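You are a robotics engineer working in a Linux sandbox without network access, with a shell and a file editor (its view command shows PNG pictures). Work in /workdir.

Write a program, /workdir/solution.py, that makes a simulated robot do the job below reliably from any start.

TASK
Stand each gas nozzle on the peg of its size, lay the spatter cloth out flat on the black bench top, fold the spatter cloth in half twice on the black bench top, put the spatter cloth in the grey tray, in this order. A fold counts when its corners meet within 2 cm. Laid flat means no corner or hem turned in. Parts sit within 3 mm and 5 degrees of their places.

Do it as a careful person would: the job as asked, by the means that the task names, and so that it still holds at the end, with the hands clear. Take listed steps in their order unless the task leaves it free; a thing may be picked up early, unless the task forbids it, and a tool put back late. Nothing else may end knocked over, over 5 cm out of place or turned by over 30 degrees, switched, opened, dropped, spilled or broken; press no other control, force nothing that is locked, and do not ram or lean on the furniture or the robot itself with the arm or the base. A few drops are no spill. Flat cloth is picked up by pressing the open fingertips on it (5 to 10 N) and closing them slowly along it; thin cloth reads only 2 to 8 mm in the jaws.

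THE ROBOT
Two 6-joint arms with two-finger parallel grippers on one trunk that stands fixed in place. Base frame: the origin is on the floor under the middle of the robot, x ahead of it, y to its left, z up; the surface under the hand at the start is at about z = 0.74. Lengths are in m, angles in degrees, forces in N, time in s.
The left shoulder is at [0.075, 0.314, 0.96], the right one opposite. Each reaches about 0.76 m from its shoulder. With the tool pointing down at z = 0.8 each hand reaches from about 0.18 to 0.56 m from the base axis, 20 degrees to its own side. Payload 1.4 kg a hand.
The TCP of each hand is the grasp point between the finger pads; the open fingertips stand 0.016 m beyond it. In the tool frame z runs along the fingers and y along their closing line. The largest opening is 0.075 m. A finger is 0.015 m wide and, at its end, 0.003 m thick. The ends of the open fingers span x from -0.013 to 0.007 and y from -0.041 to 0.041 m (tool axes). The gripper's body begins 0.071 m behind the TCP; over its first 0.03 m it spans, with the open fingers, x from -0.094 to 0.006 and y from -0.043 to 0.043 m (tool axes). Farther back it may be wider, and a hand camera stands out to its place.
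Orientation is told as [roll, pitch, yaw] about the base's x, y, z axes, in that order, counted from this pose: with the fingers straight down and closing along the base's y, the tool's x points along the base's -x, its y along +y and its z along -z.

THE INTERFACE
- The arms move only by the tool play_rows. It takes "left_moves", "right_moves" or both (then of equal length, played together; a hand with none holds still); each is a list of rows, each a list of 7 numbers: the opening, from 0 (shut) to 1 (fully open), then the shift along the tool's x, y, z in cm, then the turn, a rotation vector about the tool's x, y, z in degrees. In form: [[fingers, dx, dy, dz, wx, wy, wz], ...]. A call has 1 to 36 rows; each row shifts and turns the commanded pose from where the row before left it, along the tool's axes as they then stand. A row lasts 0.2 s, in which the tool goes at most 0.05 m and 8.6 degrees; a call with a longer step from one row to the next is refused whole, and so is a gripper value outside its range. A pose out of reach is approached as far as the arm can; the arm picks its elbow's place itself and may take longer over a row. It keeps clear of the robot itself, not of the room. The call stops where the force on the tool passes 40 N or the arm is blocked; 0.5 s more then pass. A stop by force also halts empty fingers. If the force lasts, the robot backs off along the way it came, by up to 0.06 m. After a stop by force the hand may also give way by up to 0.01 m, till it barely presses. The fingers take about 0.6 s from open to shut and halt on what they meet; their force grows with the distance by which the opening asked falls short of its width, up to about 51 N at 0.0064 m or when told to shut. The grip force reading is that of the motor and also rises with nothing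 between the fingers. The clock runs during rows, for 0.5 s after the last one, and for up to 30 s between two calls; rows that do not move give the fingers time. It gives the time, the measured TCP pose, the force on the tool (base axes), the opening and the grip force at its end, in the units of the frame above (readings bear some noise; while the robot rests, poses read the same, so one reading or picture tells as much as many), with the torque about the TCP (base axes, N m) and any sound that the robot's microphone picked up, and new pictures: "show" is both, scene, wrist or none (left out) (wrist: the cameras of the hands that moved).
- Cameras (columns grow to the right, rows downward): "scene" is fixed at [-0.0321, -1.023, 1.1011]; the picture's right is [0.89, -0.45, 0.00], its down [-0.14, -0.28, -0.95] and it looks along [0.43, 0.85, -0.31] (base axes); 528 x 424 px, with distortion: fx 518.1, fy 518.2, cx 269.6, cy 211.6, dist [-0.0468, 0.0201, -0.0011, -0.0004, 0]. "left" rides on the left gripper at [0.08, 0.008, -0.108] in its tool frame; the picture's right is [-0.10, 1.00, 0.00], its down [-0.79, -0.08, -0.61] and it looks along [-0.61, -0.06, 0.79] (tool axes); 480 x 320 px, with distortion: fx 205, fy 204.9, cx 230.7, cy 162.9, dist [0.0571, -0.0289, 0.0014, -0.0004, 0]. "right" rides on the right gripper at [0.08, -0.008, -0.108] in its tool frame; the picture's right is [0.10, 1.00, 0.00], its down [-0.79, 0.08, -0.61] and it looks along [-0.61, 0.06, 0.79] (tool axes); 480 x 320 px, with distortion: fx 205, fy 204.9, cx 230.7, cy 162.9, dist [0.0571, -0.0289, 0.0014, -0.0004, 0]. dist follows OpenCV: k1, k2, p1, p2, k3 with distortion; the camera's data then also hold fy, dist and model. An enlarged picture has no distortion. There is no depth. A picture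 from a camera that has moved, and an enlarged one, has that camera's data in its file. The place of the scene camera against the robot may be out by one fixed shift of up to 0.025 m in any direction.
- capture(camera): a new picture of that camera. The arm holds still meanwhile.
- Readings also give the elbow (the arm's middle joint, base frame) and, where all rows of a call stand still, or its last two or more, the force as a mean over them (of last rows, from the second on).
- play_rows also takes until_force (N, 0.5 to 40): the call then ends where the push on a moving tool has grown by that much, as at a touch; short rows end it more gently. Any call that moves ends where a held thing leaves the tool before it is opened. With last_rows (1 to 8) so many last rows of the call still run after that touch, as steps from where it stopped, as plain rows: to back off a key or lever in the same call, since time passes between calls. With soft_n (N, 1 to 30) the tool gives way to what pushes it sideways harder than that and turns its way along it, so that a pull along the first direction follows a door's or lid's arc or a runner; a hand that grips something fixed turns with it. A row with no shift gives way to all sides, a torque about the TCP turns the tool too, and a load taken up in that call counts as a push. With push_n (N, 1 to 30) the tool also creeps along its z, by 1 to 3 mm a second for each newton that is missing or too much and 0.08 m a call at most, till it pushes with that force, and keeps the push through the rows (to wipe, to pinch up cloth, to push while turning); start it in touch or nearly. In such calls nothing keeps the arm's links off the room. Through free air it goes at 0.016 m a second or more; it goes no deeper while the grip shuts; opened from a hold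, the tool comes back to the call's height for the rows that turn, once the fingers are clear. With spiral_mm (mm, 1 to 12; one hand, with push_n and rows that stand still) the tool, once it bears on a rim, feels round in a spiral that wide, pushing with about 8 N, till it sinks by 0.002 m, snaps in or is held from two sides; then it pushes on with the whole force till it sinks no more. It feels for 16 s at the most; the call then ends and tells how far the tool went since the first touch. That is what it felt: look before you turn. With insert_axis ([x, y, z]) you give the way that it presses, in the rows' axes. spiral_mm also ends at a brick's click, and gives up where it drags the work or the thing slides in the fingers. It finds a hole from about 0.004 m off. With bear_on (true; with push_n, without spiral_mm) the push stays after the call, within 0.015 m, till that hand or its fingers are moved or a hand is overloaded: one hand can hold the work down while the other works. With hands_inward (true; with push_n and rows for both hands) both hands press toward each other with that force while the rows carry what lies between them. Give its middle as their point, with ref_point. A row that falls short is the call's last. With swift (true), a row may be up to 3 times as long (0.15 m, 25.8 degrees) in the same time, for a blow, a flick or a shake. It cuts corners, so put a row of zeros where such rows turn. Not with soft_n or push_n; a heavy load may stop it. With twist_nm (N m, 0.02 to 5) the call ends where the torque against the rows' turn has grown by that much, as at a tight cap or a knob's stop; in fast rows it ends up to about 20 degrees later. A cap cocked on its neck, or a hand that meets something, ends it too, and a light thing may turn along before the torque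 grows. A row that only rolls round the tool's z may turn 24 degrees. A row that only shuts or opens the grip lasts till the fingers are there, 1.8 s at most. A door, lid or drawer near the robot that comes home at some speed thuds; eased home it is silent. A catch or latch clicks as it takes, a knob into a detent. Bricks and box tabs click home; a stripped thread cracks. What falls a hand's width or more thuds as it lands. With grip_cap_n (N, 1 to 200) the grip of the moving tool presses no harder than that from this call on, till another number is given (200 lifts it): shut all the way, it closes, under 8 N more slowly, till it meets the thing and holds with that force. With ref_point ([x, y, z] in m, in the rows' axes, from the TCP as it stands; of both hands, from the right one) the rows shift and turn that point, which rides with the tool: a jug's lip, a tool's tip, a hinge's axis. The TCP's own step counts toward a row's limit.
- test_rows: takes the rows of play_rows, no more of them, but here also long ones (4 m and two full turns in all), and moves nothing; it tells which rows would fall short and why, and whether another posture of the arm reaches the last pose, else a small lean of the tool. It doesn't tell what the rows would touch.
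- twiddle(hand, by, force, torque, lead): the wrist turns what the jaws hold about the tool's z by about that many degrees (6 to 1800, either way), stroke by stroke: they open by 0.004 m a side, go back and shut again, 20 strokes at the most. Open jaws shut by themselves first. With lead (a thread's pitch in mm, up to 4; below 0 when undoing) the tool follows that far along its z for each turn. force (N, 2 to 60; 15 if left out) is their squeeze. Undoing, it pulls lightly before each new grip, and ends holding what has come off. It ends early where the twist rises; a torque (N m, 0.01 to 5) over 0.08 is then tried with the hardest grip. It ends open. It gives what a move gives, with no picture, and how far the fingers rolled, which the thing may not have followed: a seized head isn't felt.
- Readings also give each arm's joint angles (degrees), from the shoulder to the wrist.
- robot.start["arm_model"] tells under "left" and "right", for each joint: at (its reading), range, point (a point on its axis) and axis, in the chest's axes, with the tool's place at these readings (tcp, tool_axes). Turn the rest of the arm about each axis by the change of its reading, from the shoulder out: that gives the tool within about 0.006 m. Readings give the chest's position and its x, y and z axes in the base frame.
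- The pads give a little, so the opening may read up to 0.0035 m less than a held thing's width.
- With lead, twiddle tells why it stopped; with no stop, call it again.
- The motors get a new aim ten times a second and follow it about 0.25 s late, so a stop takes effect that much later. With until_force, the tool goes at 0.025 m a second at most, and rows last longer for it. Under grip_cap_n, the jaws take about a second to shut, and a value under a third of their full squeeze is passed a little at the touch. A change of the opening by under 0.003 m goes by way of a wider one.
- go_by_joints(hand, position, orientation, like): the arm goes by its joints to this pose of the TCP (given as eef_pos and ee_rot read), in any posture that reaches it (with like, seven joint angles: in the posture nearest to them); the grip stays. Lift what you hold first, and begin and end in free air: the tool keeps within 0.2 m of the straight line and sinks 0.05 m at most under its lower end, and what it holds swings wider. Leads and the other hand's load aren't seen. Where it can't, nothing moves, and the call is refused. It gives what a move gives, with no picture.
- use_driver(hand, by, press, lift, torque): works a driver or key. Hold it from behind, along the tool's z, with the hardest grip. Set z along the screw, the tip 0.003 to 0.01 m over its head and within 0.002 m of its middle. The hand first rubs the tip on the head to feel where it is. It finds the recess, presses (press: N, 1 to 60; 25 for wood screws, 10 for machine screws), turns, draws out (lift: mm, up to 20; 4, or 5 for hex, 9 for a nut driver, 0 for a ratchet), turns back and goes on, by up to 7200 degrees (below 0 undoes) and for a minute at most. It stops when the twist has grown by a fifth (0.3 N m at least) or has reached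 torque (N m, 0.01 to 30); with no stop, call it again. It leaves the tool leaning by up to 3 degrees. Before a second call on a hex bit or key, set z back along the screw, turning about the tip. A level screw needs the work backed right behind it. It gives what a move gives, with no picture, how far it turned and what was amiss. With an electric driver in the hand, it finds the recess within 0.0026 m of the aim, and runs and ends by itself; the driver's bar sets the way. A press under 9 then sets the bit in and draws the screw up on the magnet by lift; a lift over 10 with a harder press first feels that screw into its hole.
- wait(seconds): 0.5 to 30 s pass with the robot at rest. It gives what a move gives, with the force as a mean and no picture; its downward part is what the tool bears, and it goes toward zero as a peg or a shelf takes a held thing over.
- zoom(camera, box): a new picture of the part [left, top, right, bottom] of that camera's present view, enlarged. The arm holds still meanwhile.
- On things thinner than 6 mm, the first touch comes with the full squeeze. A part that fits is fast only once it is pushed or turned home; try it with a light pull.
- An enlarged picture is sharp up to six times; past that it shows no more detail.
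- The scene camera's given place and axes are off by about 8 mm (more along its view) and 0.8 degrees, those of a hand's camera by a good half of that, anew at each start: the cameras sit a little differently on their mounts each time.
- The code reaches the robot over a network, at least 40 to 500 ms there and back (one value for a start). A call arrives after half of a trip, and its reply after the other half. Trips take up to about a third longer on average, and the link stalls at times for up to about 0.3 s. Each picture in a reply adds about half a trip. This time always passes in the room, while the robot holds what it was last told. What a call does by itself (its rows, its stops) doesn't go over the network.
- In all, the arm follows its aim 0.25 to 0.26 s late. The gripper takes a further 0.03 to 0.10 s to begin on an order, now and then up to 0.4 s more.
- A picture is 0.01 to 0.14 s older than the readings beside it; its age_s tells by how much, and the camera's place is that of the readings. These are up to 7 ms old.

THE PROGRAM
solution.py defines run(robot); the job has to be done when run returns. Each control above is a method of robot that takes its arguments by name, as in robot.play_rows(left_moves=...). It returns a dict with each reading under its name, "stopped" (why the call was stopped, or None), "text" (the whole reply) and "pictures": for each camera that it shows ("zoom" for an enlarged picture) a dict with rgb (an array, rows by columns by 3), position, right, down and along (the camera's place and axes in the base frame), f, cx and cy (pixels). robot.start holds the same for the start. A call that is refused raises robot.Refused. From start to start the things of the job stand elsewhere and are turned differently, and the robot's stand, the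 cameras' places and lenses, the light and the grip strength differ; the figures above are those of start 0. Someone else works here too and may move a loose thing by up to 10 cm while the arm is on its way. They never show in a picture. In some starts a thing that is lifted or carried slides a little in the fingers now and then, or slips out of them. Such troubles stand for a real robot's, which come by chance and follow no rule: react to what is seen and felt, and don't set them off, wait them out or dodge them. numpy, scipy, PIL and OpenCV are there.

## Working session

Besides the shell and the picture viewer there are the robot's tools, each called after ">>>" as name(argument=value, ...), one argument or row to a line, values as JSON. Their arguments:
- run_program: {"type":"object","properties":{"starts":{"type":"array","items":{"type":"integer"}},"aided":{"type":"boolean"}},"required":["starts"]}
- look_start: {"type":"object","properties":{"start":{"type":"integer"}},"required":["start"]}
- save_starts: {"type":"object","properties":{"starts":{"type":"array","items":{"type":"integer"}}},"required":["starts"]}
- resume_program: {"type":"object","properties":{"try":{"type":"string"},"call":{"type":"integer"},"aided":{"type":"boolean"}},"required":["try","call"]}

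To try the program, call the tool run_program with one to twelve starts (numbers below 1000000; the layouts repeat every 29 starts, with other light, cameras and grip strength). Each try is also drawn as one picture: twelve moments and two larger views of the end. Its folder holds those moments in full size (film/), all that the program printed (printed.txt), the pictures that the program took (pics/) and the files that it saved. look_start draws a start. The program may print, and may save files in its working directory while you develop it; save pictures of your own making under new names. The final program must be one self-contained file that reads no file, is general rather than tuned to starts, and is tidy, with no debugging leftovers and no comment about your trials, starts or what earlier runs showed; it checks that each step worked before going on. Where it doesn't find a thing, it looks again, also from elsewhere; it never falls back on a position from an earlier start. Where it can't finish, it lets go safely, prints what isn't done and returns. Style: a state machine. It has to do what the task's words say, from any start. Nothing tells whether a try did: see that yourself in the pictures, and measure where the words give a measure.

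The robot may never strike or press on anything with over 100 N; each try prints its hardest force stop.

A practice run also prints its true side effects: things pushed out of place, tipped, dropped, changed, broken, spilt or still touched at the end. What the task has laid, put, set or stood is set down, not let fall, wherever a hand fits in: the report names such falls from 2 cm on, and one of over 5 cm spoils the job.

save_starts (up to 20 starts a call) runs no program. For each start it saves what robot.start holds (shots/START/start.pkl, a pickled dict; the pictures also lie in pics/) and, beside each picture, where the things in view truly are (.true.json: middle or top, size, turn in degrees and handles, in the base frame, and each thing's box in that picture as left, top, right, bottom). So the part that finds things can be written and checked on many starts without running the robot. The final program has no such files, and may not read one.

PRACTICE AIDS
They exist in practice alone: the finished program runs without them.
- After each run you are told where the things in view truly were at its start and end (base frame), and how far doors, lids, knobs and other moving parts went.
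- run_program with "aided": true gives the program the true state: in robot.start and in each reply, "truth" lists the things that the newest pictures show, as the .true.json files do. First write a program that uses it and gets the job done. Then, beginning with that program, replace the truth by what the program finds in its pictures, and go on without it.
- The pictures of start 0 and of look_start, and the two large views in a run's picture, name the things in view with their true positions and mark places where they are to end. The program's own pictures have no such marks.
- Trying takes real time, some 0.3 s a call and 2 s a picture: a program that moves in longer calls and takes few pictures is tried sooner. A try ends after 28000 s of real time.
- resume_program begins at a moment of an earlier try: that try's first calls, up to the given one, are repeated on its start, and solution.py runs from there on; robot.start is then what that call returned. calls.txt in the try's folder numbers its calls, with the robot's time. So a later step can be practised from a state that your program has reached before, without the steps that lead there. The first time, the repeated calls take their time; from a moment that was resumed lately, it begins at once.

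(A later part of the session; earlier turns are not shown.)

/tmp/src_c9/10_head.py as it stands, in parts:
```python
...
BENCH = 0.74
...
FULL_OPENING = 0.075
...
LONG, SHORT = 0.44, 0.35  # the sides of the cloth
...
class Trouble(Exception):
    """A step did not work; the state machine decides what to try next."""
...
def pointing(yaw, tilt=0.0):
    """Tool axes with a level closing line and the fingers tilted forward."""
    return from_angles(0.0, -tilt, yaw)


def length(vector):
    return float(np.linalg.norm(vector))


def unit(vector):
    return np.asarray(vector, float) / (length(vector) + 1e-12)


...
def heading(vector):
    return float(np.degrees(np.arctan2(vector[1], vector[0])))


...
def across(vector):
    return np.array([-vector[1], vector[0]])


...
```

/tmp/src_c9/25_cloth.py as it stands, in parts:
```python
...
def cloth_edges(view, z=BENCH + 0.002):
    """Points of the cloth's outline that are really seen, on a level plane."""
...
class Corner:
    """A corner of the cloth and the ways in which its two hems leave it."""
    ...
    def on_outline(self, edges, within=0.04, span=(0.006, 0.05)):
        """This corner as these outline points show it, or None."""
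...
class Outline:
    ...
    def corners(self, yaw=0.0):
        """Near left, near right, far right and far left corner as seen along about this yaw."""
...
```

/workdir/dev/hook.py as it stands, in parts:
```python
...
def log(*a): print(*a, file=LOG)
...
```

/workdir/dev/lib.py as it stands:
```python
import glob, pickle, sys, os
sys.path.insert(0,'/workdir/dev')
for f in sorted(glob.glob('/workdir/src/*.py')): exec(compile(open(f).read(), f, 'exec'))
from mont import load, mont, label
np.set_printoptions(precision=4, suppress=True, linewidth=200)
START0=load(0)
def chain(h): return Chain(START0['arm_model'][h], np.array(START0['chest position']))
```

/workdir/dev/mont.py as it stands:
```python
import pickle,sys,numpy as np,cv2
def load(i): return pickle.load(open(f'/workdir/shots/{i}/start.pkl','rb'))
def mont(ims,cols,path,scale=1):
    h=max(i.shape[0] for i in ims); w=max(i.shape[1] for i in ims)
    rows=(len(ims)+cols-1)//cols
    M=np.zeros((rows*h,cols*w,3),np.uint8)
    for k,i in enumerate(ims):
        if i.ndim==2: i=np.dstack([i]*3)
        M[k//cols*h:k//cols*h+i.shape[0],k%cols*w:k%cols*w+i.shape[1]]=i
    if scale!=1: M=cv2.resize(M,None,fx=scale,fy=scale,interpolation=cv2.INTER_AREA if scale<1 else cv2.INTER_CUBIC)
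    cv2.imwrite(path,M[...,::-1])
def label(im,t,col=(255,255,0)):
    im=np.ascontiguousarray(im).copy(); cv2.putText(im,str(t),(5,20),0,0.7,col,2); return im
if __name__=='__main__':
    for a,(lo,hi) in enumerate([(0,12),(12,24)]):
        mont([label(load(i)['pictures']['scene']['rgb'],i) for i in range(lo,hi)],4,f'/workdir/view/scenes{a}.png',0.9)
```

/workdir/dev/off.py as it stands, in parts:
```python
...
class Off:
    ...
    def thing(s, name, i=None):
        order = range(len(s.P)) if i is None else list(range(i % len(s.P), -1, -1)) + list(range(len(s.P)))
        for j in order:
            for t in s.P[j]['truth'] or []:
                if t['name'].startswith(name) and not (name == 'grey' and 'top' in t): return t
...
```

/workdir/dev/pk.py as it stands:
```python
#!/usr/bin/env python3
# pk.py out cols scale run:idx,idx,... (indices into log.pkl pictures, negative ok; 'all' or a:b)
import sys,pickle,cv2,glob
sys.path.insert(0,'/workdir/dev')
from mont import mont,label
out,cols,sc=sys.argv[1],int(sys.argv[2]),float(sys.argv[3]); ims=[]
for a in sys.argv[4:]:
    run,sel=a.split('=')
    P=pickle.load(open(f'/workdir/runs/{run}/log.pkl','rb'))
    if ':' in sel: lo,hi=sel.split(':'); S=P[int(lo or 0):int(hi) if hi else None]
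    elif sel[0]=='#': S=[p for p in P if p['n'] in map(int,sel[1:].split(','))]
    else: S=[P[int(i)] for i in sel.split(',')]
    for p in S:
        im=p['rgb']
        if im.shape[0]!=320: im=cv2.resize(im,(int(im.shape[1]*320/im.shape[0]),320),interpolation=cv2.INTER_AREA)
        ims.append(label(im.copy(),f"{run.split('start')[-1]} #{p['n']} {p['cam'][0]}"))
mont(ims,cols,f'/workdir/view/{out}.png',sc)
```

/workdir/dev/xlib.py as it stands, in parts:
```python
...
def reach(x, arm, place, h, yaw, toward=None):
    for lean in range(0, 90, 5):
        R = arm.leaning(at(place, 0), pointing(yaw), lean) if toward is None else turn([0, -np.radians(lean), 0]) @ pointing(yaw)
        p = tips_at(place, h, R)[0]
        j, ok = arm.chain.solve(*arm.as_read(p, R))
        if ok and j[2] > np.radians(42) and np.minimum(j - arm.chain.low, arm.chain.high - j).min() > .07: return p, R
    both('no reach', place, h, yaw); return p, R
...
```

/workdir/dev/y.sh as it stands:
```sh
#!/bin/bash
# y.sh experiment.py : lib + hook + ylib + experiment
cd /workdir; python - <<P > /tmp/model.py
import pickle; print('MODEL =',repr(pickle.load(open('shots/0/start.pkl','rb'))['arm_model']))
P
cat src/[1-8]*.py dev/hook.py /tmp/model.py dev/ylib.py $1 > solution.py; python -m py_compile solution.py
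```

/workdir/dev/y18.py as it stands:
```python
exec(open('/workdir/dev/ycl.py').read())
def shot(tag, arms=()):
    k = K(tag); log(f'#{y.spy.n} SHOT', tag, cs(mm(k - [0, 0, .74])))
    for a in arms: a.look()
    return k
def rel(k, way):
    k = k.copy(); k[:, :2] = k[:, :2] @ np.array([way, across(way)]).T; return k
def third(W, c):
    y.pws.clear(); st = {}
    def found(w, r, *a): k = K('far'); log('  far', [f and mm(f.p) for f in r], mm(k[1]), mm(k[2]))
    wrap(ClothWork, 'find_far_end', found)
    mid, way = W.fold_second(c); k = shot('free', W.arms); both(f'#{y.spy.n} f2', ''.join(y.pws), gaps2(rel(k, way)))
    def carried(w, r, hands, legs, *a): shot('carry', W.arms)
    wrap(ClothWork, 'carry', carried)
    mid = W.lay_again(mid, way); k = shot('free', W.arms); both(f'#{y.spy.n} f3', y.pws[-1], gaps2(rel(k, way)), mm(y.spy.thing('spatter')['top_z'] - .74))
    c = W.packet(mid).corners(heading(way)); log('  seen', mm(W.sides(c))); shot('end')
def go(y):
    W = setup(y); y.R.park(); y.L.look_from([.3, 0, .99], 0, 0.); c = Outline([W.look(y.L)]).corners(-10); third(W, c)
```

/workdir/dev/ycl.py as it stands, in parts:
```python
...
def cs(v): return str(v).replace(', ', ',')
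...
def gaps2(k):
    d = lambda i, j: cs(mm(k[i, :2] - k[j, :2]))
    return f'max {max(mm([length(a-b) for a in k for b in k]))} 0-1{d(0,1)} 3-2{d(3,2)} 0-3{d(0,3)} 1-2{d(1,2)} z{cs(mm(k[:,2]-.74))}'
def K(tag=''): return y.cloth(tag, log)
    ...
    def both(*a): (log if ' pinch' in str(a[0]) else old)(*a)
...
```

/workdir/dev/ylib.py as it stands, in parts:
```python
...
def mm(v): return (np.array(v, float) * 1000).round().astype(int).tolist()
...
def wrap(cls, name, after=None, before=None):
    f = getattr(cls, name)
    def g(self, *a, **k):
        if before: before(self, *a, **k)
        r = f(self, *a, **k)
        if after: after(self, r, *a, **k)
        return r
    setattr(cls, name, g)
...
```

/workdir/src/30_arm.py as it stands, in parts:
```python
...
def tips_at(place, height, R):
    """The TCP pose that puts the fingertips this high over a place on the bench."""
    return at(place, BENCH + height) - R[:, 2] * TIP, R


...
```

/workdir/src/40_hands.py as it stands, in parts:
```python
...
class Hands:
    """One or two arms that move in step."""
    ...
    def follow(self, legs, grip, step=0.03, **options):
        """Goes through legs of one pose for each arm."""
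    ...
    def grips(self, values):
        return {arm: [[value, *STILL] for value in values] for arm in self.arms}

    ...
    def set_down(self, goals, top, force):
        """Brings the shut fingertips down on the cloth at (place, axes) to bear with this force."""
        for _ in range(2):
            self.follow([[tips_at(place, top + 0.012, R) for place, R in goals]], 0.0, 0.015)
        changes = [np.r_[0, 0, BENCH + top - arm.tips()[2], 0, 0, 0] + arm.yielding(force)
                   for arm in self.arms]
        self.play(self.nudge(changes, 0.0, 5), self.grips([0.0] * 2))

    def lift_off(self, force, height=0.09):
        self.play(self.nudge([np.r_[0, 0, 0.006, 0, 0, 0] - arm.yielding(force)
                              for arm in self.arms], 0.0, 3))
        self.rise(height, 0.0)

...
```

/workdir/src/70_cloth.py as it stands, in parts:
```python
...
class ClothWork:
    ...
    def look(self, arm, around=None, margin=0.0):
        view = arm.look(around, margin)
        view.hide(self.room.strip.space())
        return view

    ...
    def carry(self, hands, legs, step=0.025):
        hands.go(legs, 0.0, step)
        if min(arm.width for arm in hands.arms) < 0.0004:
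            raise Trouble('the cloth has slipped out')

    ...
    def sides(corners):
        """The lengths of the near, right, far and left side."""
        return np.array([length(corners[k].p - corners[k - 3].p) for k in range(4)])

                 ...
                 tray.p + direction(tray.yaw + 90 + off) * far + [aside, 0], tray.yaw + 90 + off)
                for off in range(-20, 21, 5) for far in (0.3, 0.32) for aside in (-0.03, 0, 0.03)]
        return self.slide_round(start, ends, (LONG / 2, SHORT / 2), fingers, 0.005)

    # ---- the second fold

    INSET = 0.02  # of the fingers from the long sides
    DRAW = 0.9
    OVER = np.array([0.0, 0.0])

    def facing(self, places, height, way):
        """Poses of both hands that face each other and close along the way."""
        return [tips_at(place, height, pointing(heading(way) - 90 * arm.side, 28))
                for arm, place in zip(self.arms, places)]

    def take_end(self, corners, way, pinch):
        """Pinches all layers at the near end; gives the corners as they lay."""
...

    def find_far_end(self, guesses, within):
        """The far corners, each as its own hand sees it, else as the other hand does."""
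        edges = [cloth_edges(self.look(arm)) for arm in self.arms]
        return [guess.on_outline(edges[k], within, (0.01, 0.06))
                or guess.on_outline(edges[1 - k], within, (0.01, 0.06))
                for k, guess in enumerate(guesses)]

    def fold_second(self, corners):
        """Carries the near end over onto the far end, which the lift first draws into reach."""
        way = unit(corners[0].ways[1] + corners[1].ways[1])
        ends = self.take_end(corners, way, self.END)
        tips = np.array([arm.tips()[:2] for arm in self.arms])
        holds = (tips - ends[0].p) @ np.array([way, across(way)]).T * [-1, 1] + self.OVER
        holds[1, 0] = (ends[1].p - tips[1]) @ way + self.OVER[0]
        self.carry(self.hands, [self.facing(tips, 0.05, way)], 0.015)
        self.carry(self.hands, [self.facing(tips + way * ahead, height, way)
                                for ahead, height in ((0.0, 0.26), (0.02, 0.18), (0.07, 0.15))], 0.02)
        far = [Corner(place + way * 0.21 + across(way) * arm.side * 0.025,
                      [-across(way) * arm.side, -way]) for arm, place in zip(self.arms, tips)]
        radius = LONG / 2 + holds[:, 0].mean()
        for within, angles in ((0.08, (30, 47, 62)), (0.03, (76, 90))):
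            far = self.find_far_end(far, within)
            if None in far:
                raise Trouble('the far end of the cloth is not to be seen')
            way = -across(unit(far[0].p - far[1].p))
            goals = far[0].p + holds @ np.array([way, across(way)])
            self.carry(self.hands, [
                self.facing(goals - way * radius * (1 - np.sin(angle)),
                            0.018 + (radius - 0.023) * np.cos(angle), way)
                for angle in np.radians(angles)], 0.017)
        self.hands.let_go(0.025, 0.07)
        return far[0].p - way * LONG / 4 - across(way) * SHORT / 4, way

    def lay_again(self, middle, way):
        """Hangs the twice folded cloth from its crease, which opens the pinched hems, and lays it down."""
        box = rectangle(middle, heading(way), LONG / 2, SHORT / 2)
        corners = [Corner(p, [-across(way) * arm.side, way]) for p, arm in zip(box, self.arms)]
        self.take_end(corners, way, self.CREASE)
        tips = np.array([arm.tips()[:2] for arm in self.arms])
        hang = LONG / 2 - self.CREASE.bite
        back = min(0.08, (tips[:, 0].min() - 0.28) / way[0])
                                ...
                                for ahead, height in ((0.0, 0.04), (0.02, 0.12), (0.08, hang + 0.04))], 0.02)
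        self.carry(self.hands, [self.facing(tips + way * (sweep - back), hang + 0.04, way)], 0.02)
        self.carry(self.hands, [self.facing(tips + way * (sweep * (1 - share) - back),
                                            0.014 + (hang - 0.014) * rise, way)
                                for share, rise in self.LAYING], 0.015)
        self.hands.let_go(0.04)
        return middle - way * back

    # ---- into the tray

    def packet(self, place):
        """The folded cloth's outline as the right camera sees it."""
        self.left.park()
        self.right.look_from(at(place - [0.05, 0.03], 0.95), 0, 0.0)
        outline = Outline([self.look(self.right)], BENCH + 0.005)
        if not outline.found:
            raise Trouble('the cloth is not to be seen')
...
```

View /workdir/view/a.png

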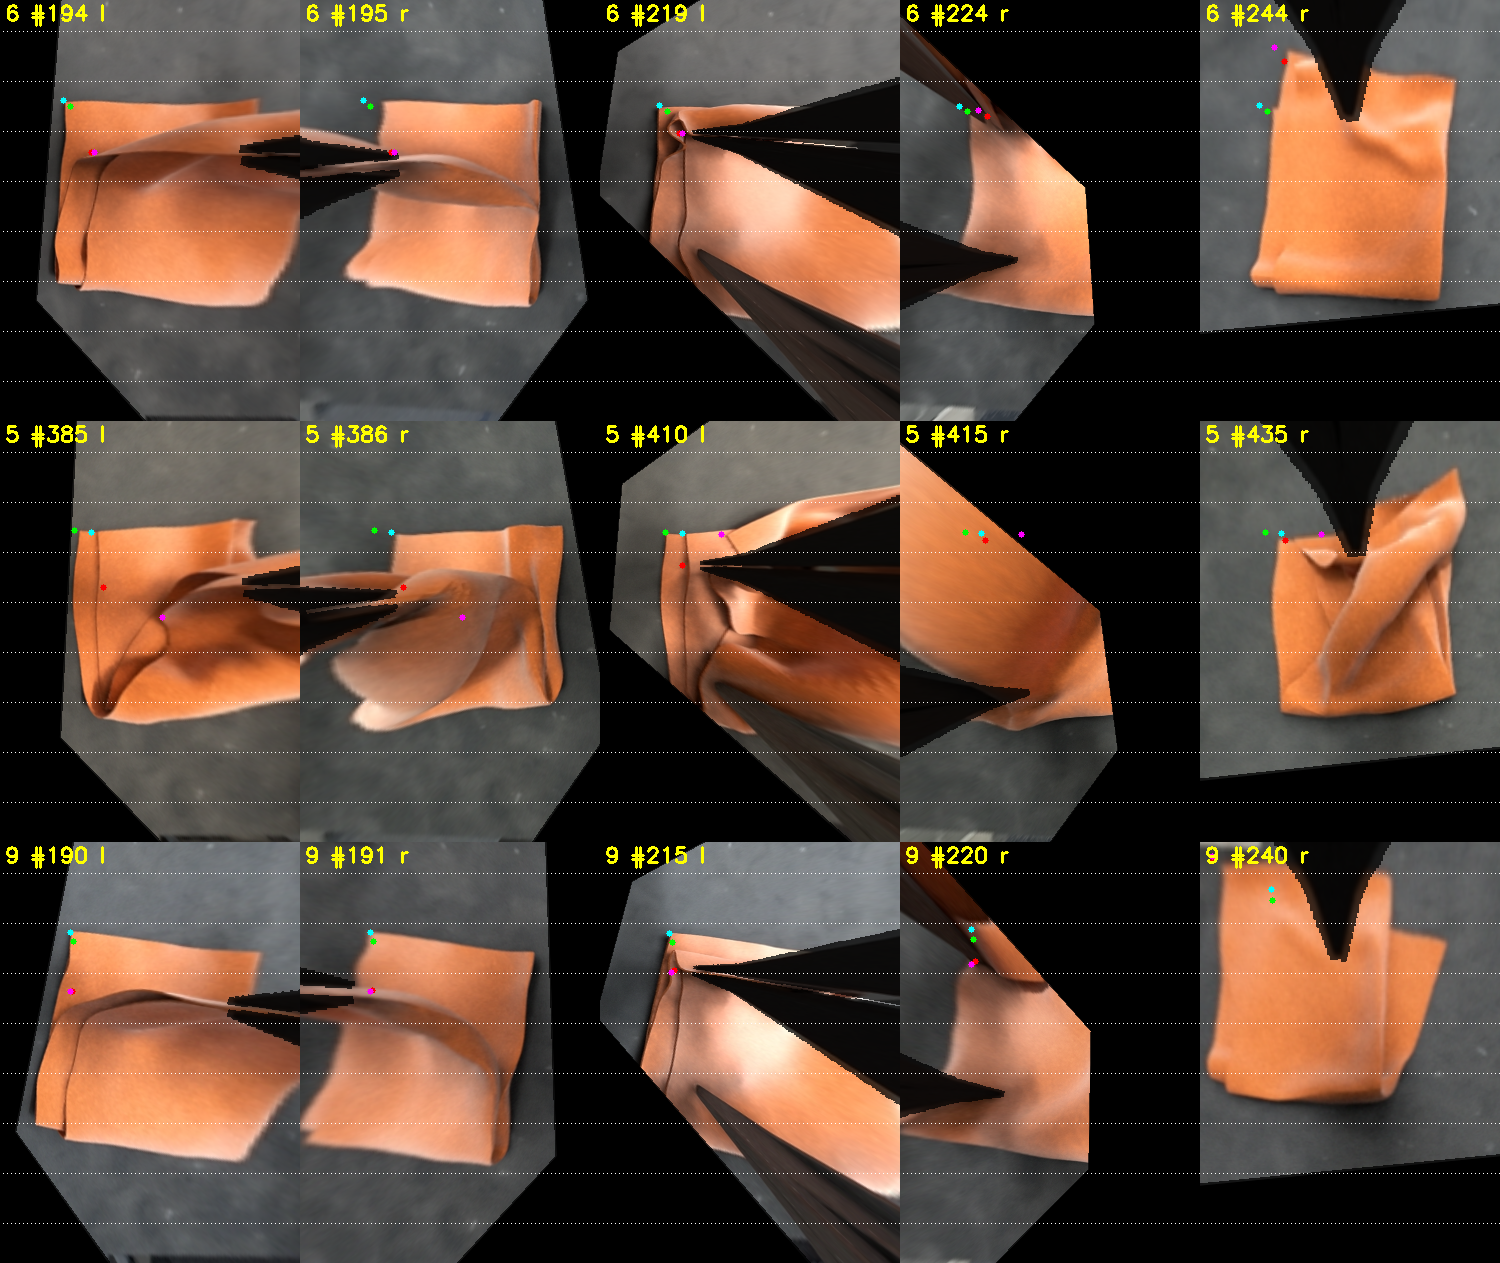

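View /workdir/view/b.png

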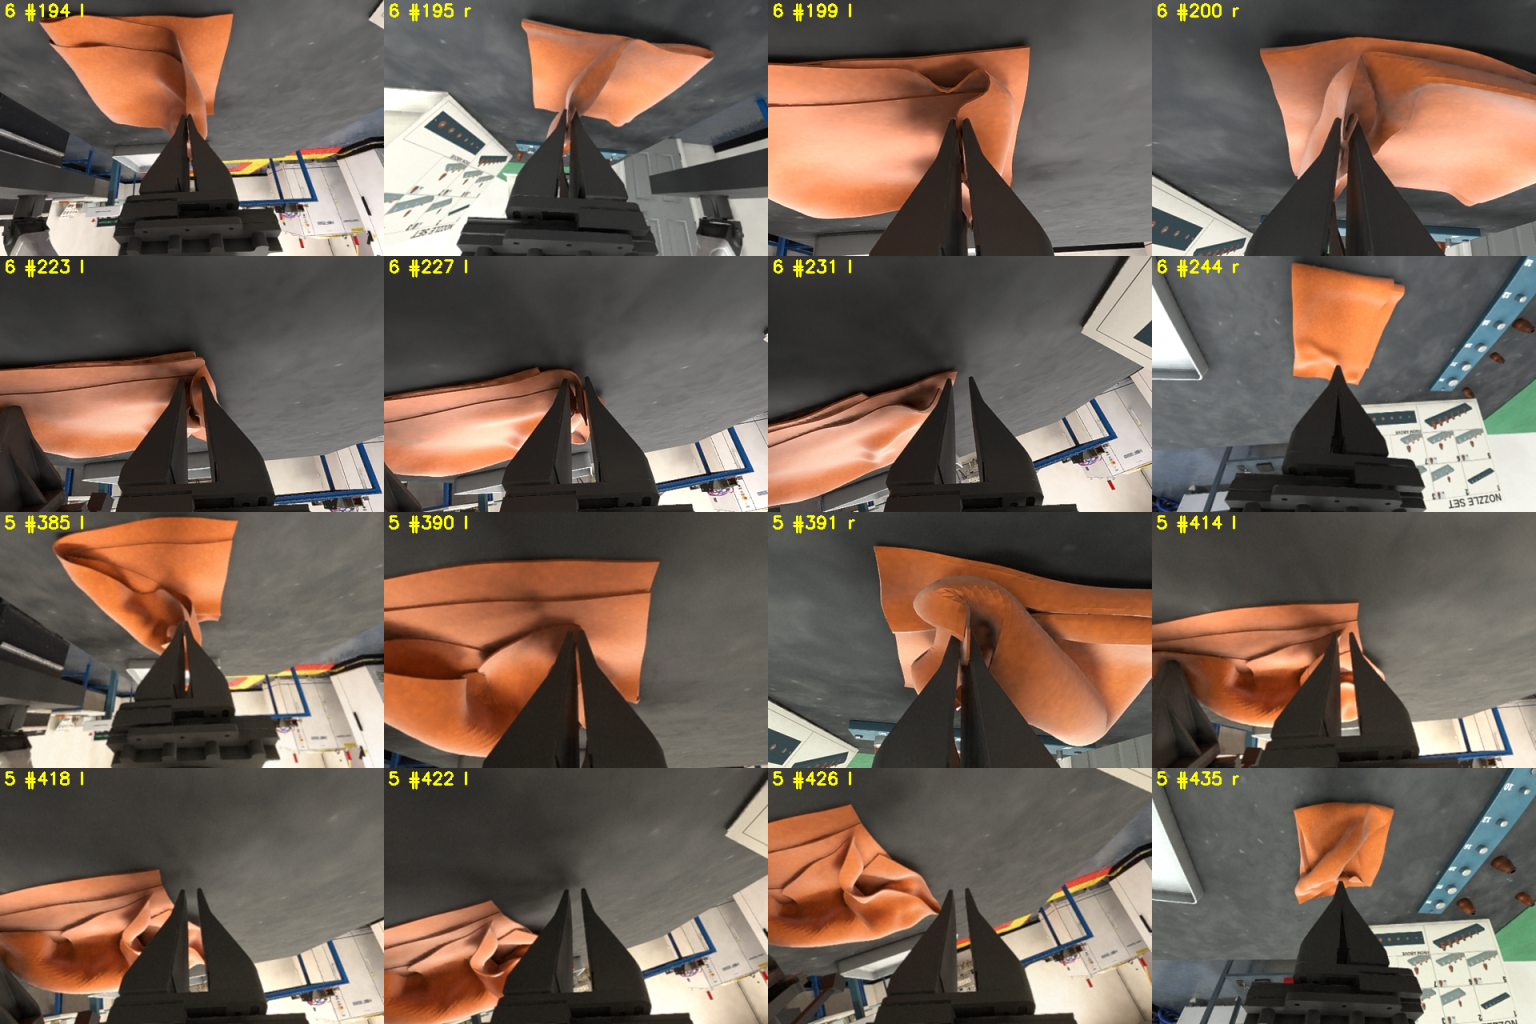

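```bash
cd /workdir; python - <<'E'
s=open('/workdir/src/70_cloth.py').read()
a=s.index('    def find_far_end'); b=s.index('    # ---- into the tray')
s=s[:a]+'''    def find_far_end(self, guesses, within):
        """The far corners, each as its own hand sees it, else as the other hand does."""
        edges = [cloth_edges(self.look(arm)) for arm in self.arms]
        return [guess.on_outline(edges[k], within, (0.01, 0.06))
                or guess.on_outline(edges[1 - k], within, (0.01, 0.06))
                for k, guess in enumerate(guesses)]

    def lower_halves(self, far, way):
        """The length of the cloth between the crease and the far end, at each hand's side."""
        lengths = []
        for arm, corner in zip(self.arms, far):
            edges = cloth_edges(self.look(arm), BENCH + 0.008) - corner.p
            side = edges[np.abs(edges @ across(way) * arm.side + 0.015) < 0.025]
            lengths.append(-(side @ way).min() if len(side) else np.nan)
        return lengths

    def fold_second(self, corners):
        """Carries the near end over onto the far end, which the lift first draws into reach."""
        way = unit(corners[0].ways[1] + corners[1].ways[1])
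        ends = self.take_end(corners, way, self.END)
        tips = np.array([arm.tips()[:2] for arm in self.arms])
        holds = np.array([[(end.p - place) @ way, (place - ends[0].p) @ across(way)]
                          for place, end in zip(tips, ends)]) + self.OVER
        base = tips - way * max(0.0, tips[:, 0].min() - 0.265) / way[0]
        self.carry(self.hands, [self.facing(tips, 0.05, way)], 0.015)
        self.carry(self.hands, [self.facing(base + way * ahead, height, way) for ahead, height in
                                ((0.0, 0.1), (0.0, 0.25), (0.01, 0.17), (0.06, 0.12))], 0.02)
        far = [Corner(place + way * 0.24 + across(way) * arm.side * 0.025,
                      [-across(way) * arm.side, -way]) for arm, place in zip(self.arms, base)]
        for within, path in ((0.1, ((0.08, 0.08), (0.035, 0.045))), (0.03, ((0.012, 0.022), (0.0, 0.018)))):
            found = self.find_far_end(far, within)
            if found[0] is None and within > 0.05:
                raise Trouble('the far end of the cloth is not to be seen')
            far[0] = found[0] or far[0]
            if None not in found and abs(length(found[0].p - found[1].p) - SHORT / 2) < 0.03:
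                way = -across(unit(found[0].p - found[1].p))
            far[1] = Corner(far[0].p - across(way) * SHORT / 2, far[1].ways)
            goals = far[0].p + holds @ np.array([way, across(way)])
            self.carry(self.hands, [self.facing(goals - way * short, height, way) for short, height in path],
                       0.015)
        self.hands.follow([self.facing(goals, 0.016, way)], 0.0, 0.01)
        self.note = self.lower_halves(far, way)
        self.comb_out(goals, way)
        return far[0].p - way * LONG / 4 - across(way) * SHORT / 4, way

    COMB = (0.009, 0.011, 0.095)

    def comb_out(self, places, way):
        """Lets the end go. The right hand holds the cloth down while the left jaws draw it flat."""
        left, right = Hands(self.left), Hands(self.right)
        play, height, far = self.COMB
        right.play(right.grips([0.1, 0.2, 0.3, 0.3]))
        right.go([self.facing(places + way * ahead, up, way)[1:]
                  for ahead, up in ((0.025, 0.02), (0.05, 0.05), (0.05, 0.11))], 0.3, 0.012)
        pin, R = places[0] - way * 0.11 - across(way) * 0.015, pointing(heading(way) + 90, 30)
        right.go([[tips_at(pin - across(way) * aside, up, R)]
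                  for aside, up in ((0.1, 0.11), (0.0, 0.07))], 0.0, 0.025)
        right.set_down([(pin, R)], 0.005, 6.0)
        grip = (self.left.width + play) / FULL_OPENING
        left.play(left.grips([grip] * 3))
        for share in (0.5, 1.0):
            left.follow([self.facing(places + way * far * share, height, way)[:1]], grip, 0.006)
        left.play(left.grips([0.3, 0.4, 0.4]))
        left.follow([self.facing(places + way * (far + 0.02), up, way)[:1] for up in (0.03, 0.1)], 0.4, 0.015)
        right.lift_off(6.0)

'''+s[b:]
s=s.replace("OVER = np.array([0.0, 0.0])","OVER = np.array([-0.028, 0.004])")
open('/workdir/src/70_cloth.py','w').write(s)
s=open('/workdir/dev/y18.py').read()
a=s.index('def third'); b=s.index('def go')
s=s[:a]+'''def third(W, c):
    y.pws.clear(); st = {}
    def found(w, r, *a): k = K('far'); log('  far', [f and mm(f.p) for f in r], mm(k[1]), mm(k[2]))
    wrap(ClothWork, 'find_far_end', found)
    def step(h, r, *a, **kw):
        if 'k' in st and h.arms == (y.L,):
            k = K('comb'); y.L.look([y.L.tips()], .09); A = st['A']
            log('  COMB', cs([mm(A @ (q - st['k'][1])[:2]) + mm([q[2] - .74]) for q in k]), 'L', mm(A @ (y.L.tips() - st['k'][1])[:2]), mm(y.L.tips()[2] - .74))
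    wrap(Hands, 'follow', step)
    def comb(w, places, way):
        st['k'] = k = K('held'); st['A'] = A = np.array([way, across(way)])
        both(f'#{y.spy.n} held', y.pws[-1], y.ins, 'half', cs(mm(np.nan_to_num(W.note))), 'L', cs(mm(A @ (y.L.tips() - k[1])[:2])), 'z', cs(mm(k[[0, 3], 2] - .74)), 'far', mm(k[1, 0]))
    wrap(ClothWork, 'comb_out', before=comb)
    def ended(w, r, c, way, *a): y.ins = cs([mm([(a.tips()[:2] - e.p) @ way, (e.p - a.tips()[:2]) @ across(way) * a.side]) for a, e in zip(w.arms, r)])
    wrap(ClothWork, 'take_end', ended)
    mid, way = W.fold_second(c); st.clear(); k = K('free'); both(f'#{y.spy.n} f2', gaps2(rel(k, way)), mm(y.spy.thing('spatter')['top_z'] - .74))
    c = W.packet(mid).corners(heading(way)); log('  seen', mm(W.sides(c))); return c, k
'''+s[b:]
open('/workdir/dev/y18.py','w').write(s)
E
dev/y.sh dev/y18.py
```

```text
(no output)
```

>>> resume_program(
  try="071_start24",
  call=111,
  aided=true,
)

```text
start 24: the program ran to its end; ended at 297 s after 59 calls; force stops 0; side effects: none; picture: runs/075_start24/film.png
truly, at the start (base frame, m): ten millimetre gas nozzle middle [0.445, 0.476, 0.756], turned -54.0 degrees; thirteen millimetre gas nozzle middle [0.465, 0.385, 0.758], turned 42.0 degrees; sixteen millimetre gas nozzle middle [0.304, 0.328, 0.759], turned -142.0 degrees; nineteen millimetre gas nozzle middle [0.616, 0.382, 0.761], turned 107.0 degrees; twenty-two millimetre gas nozzle middle [0.546, 0.419, 0.762], turned 110.0 degrees; twenty-five millimetre gas nozzle middle [0.381, 0.366, 0.763], turned -153.0 degrees; spatter cloth middle [0.501, -0.042, 0.745], its own corners [[0.464, -0.07, 0.744], [0.352, -0.252, 0.741], [0.384, -0.123, 0.742], [0.686, 0.163, 0.765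]], 52% lying open; black bench top top [0.6, -0.03, 0.74], turned -90.0 degrees; grey tray top [0.484, -0.429, 0.744], turned -70.0 degrees; grey tray middle [0.484, -0.429, 0.757], turned -70.0 degrees; wide bush middle [0.445, 0.79, 0.757], turned -90.0 degrees
truly, at the end (base frame, m): ten millimetre gas nozzle middle [0.445, 0.476, 0.756], turned -54.0 degrees; thirteen millimetre gas nozzle middle [0.465, 0.385, 0.758], turned 42.0 degrees; sixteen millimetre gas nozzle middle [0.304, 0.328, 0.759], turned -142.0 degrees; nineteen millimetre gas nozzle middle [0.616, 0.382, 0.761], turned 107.0 degrees; twenty-two millimetre gas nozzle middle [0.546, 0.419, 0.762], turned 110.0 degrees; twenty-five millimetre gas nozzle middle [0.381, 0.366, 0.763], turned -153.0 degrees; spatter cloth middle [0.406, 0.033, 0.748], its own corners [[0.483, 0.102, 0.762], [0.511, 0.107, 0.741], [0.52, 0.113, 0.744], [0.496, 0.125, 0.745]], 28% lying open; black bench top top [0.6, -0.03, 0.74], turned -90.0 degrees; grey tray top [0.484, -0.429, 0.744], turned -70.0 degrees; wide bush middle [0.445, 0.79, 0.757], turned -90.0 degrees
#34 held [3.1,3.6] [[40,23],[41,30]] half [256,221] L [-62,-16] z [17,51] far 511
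#54 f2 max 43 0-1[-28,-5] 3-2[-24,12] 0-3[-13,-23] 1-2[-9,-6] z[22,1,4,5] 42
real 188
```

```bash
cd /workdir; grep -E "COMB|  far|seen" runs/075_start24/log.txt;  python dev/top.py a 5 075_start24=#26,27,32,33,57; python dev/pk.py b 4 .8 075_start24=-16:
```

```text
  far [[517, 100], [527, -78]] [511, 106, 741] [521, 112, 743]
  far [[516, 111], [517, -60]] [511, 106, 741] [521, 113, 743]
  COMB [[-29,-4,22],[-1,1,1],[9,7,4],[-16,19,5]] L [-16, -14] 9
  COMB [[-28,-4,22],[-1,1,1],[9,7,4],[-16,19,5]] L [33, -15] 12
  COMB [[-28,-4,22],[-1,1,1],[9,7,4],[-16,19,5]] L [50, -12] 88
  seen [154, 221, 175, 217]
```

View /workdir/view/b.png

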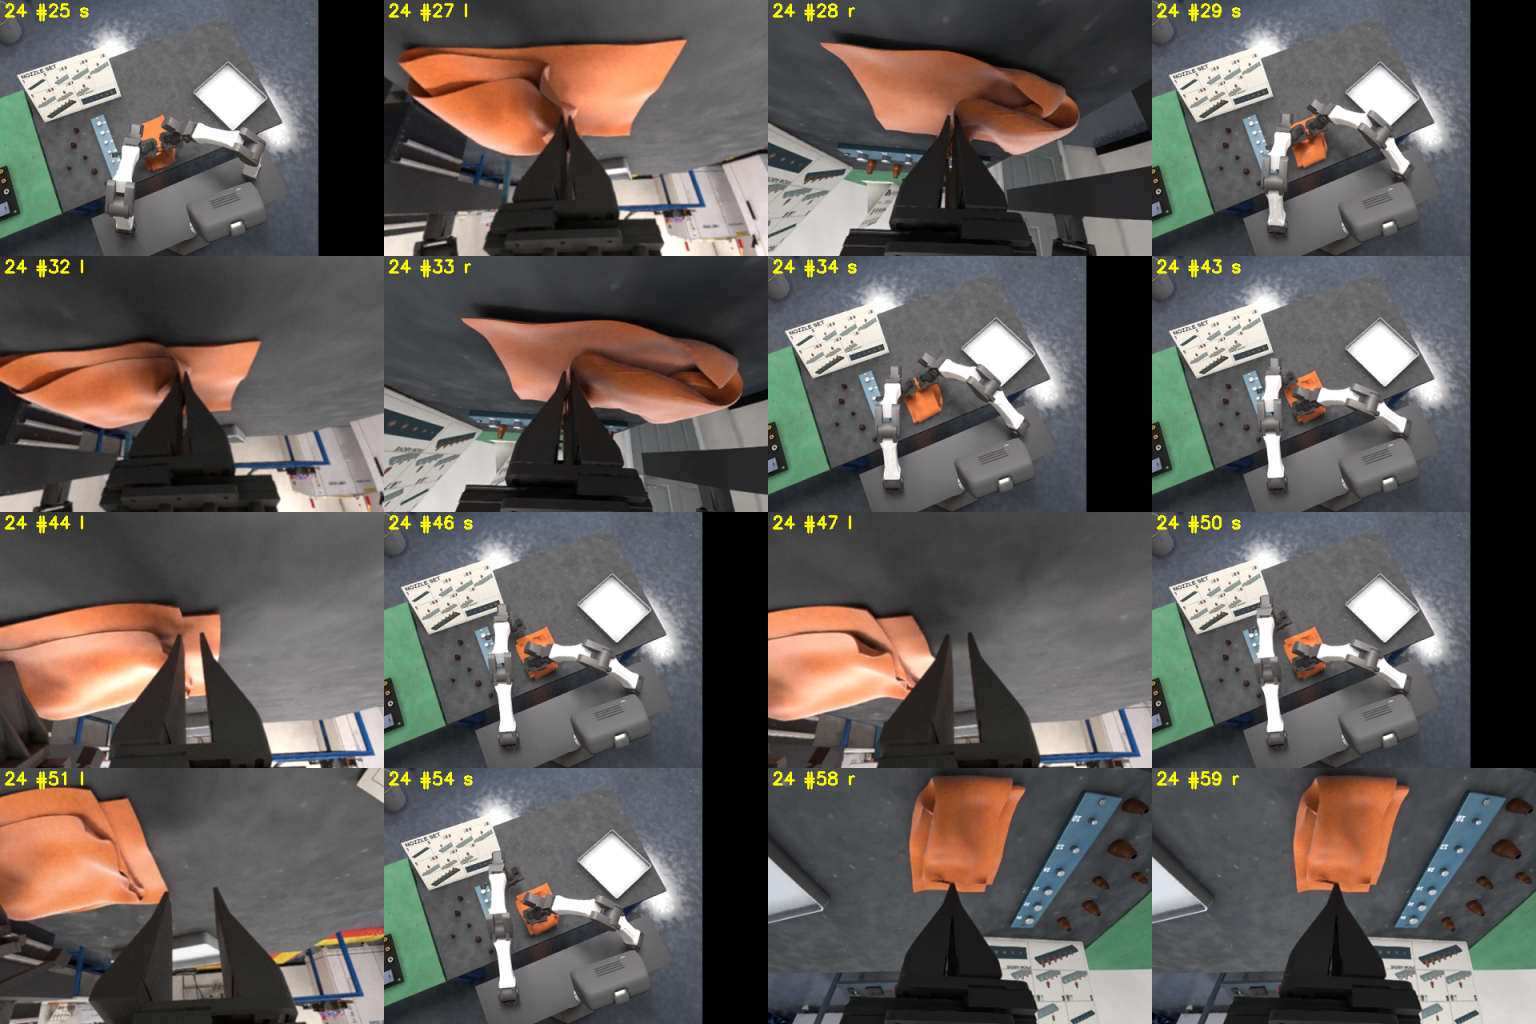

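```bash
cd /workdir; for s in 1 2 3 5 6 9 10 14 16 17 20 21; do echo "== $s"; grep -A1 -E "^#[0-9]+ (laid|smoothed) " runs/069_start$s/log.txt | grep corners | head -3 | sed 's/   corners//; s/, /,/g' | cut -c1-75 | tr '\n' ' '; echo; grep -hE " f1 \[" runs/06[89]_start$s/log.txt | cut -c1-60 | tr '\n' ' '; echo; done
```

```text
== 1
 [[187,238,741],[226,-178,741],[569,-164,741],[535,272,741]]  [[187,238,741],[226,-178,741],[569,-164,741],[535,272,741]] 
#113 f1 [-12,14][-4,12] imb [2,0] #152 f1 [-43,3][-38,10] imb [None,None] 
== 2
 [[200,181,741],[232,-223,741],[561,-248,741],[549,192,741]]  [[200,181,741],[232,-223,741],[561,-248,741],[549,192,741]]  [[225,191,741],[219,-223,741],[564,-234,741],[555,204,741]] 
#163 f1 [-7,9][-5,6] imb [-2,2] #138 f1 [-7,4][-8,4] imb [-1,4] 
== 3
 [[244,291,743],[252,-132,741],[600,-130,742],[575,306,741]]  [[244,291,743],[252,-132,741],[600,-130,742],[575,306,741]]  [[271,272,741],[274,-134,741],[620,-141,742],[605,296,741]] 
#131 f1 [-7,9][-2,8] imb [2,11] 
== 5
 [[227,159,732],[299,-252,741],[615,-234,741],[570,201,741]]  [[227,159,732],[299,-252,741],[615,-234,741],[570,201,741]] 
#128 f1 [-5,6][-8,10] imb [-1,1] #324 f1 [56,-3][17,-2] imb [48,24] 
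== 6
 [[250,223,742],[293,-172,741],[627,-194,741],[600,245,741]]  [[250,223,742],[293,-172,741],[627,-194,741],[600,245,741]]  [[273,232,745],[278,-182,741],[625,-196,741],[620,243,741]] 
#147 f1 [-7,9][-5,8] imb [3,-1] 
== 9
 [[231,238,734],[265,-183,741],[604,-169,741],[570,266,741]]  [[231,238,734],[265,-183,741],[604,-169,741],[570,266,741]]  [[258,226,741],[269,-176,741],[614,-181,741],[604,254,741]] 
#169 f1 [-7,10][-5,8] imb [-1,19] #137 f1 [-8,7][-4,8] imb [3,9] 
== 10
 [[235,162,736],[294,-261,741],[592,-261,741],[587,178,741]]  [[235,162,736],[294,-261,741],[592,-261,741],[587,178,741]]  [[271,165,747],[282,-243,741],[617,-261,741],[616,178,741]] 
#132 f1 [10,2][-3,2] imb [26,2] #140 f1 [24,6][-4,5] imb [21,6] 
== 14
 [[195,228,741],[208,-196,741],[559,-185,741],[524,251,741]]  [[195,228,741],[208,-196,741],[559,-185,741],[524,251,741]]  [[226,218,741],[222,-190,741],[567,-198,741],[546,238,741]] 
#193 f1 [5,5][-6,2] imb [1,1] 
== 16
 [[239,226,738],[264,-193,741],[611,-192,741],[589,247,741]]  [[239,226,738],[264,-193,741],[611,-192,741],[589,247,741]]  [[264,231,741],[268,-181,741],[615,-199,741],[575,222,741]] 
#194 f1 [-12,25][33,28] imb [-2,19] 
== 17
 [[187,131,741],[221,-285,745],[566,-285,741],[539,154,741]]  [[187,131,741],[221,-285,745],[566,-285,741],[539,154,741]]  [[216,128,742],[222,-274,741],[567,-292,741],[564,148,741]] 
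#128 f1 [-5,8][-17,29] imb [0,3] 
== 20
 [[201,175,750],[220,-245,741],[566,-239,741],[541,199,741]]  [[201,175,750],[220,-245,741],[566,-239,741],[541,199,741]]  [[227,178,742],[215,-234,741],[559,-266,741],[574,171,741]] 

== 21
 [[274,224,743],[311,-171,748],[330,96,754],[554,246,745]]  [[274,224,743],[311,-171,748],[330,96,754],[554,246,745]] 
```

```bash
cd /workdir; python dev/pk.py b 6 .55 $(for s in 1 5 14 21 3 10; do python - <<E
import pickle,re
P=pickle.load(open('runs/069_start$s/log.pkl','rb')); ns=[p['n'] for p in P if p['cam']=='scene'][:6]
print('069_start$s=#'+','.join(map(str,ns)))
E
done)
```

```text
(no output)
```

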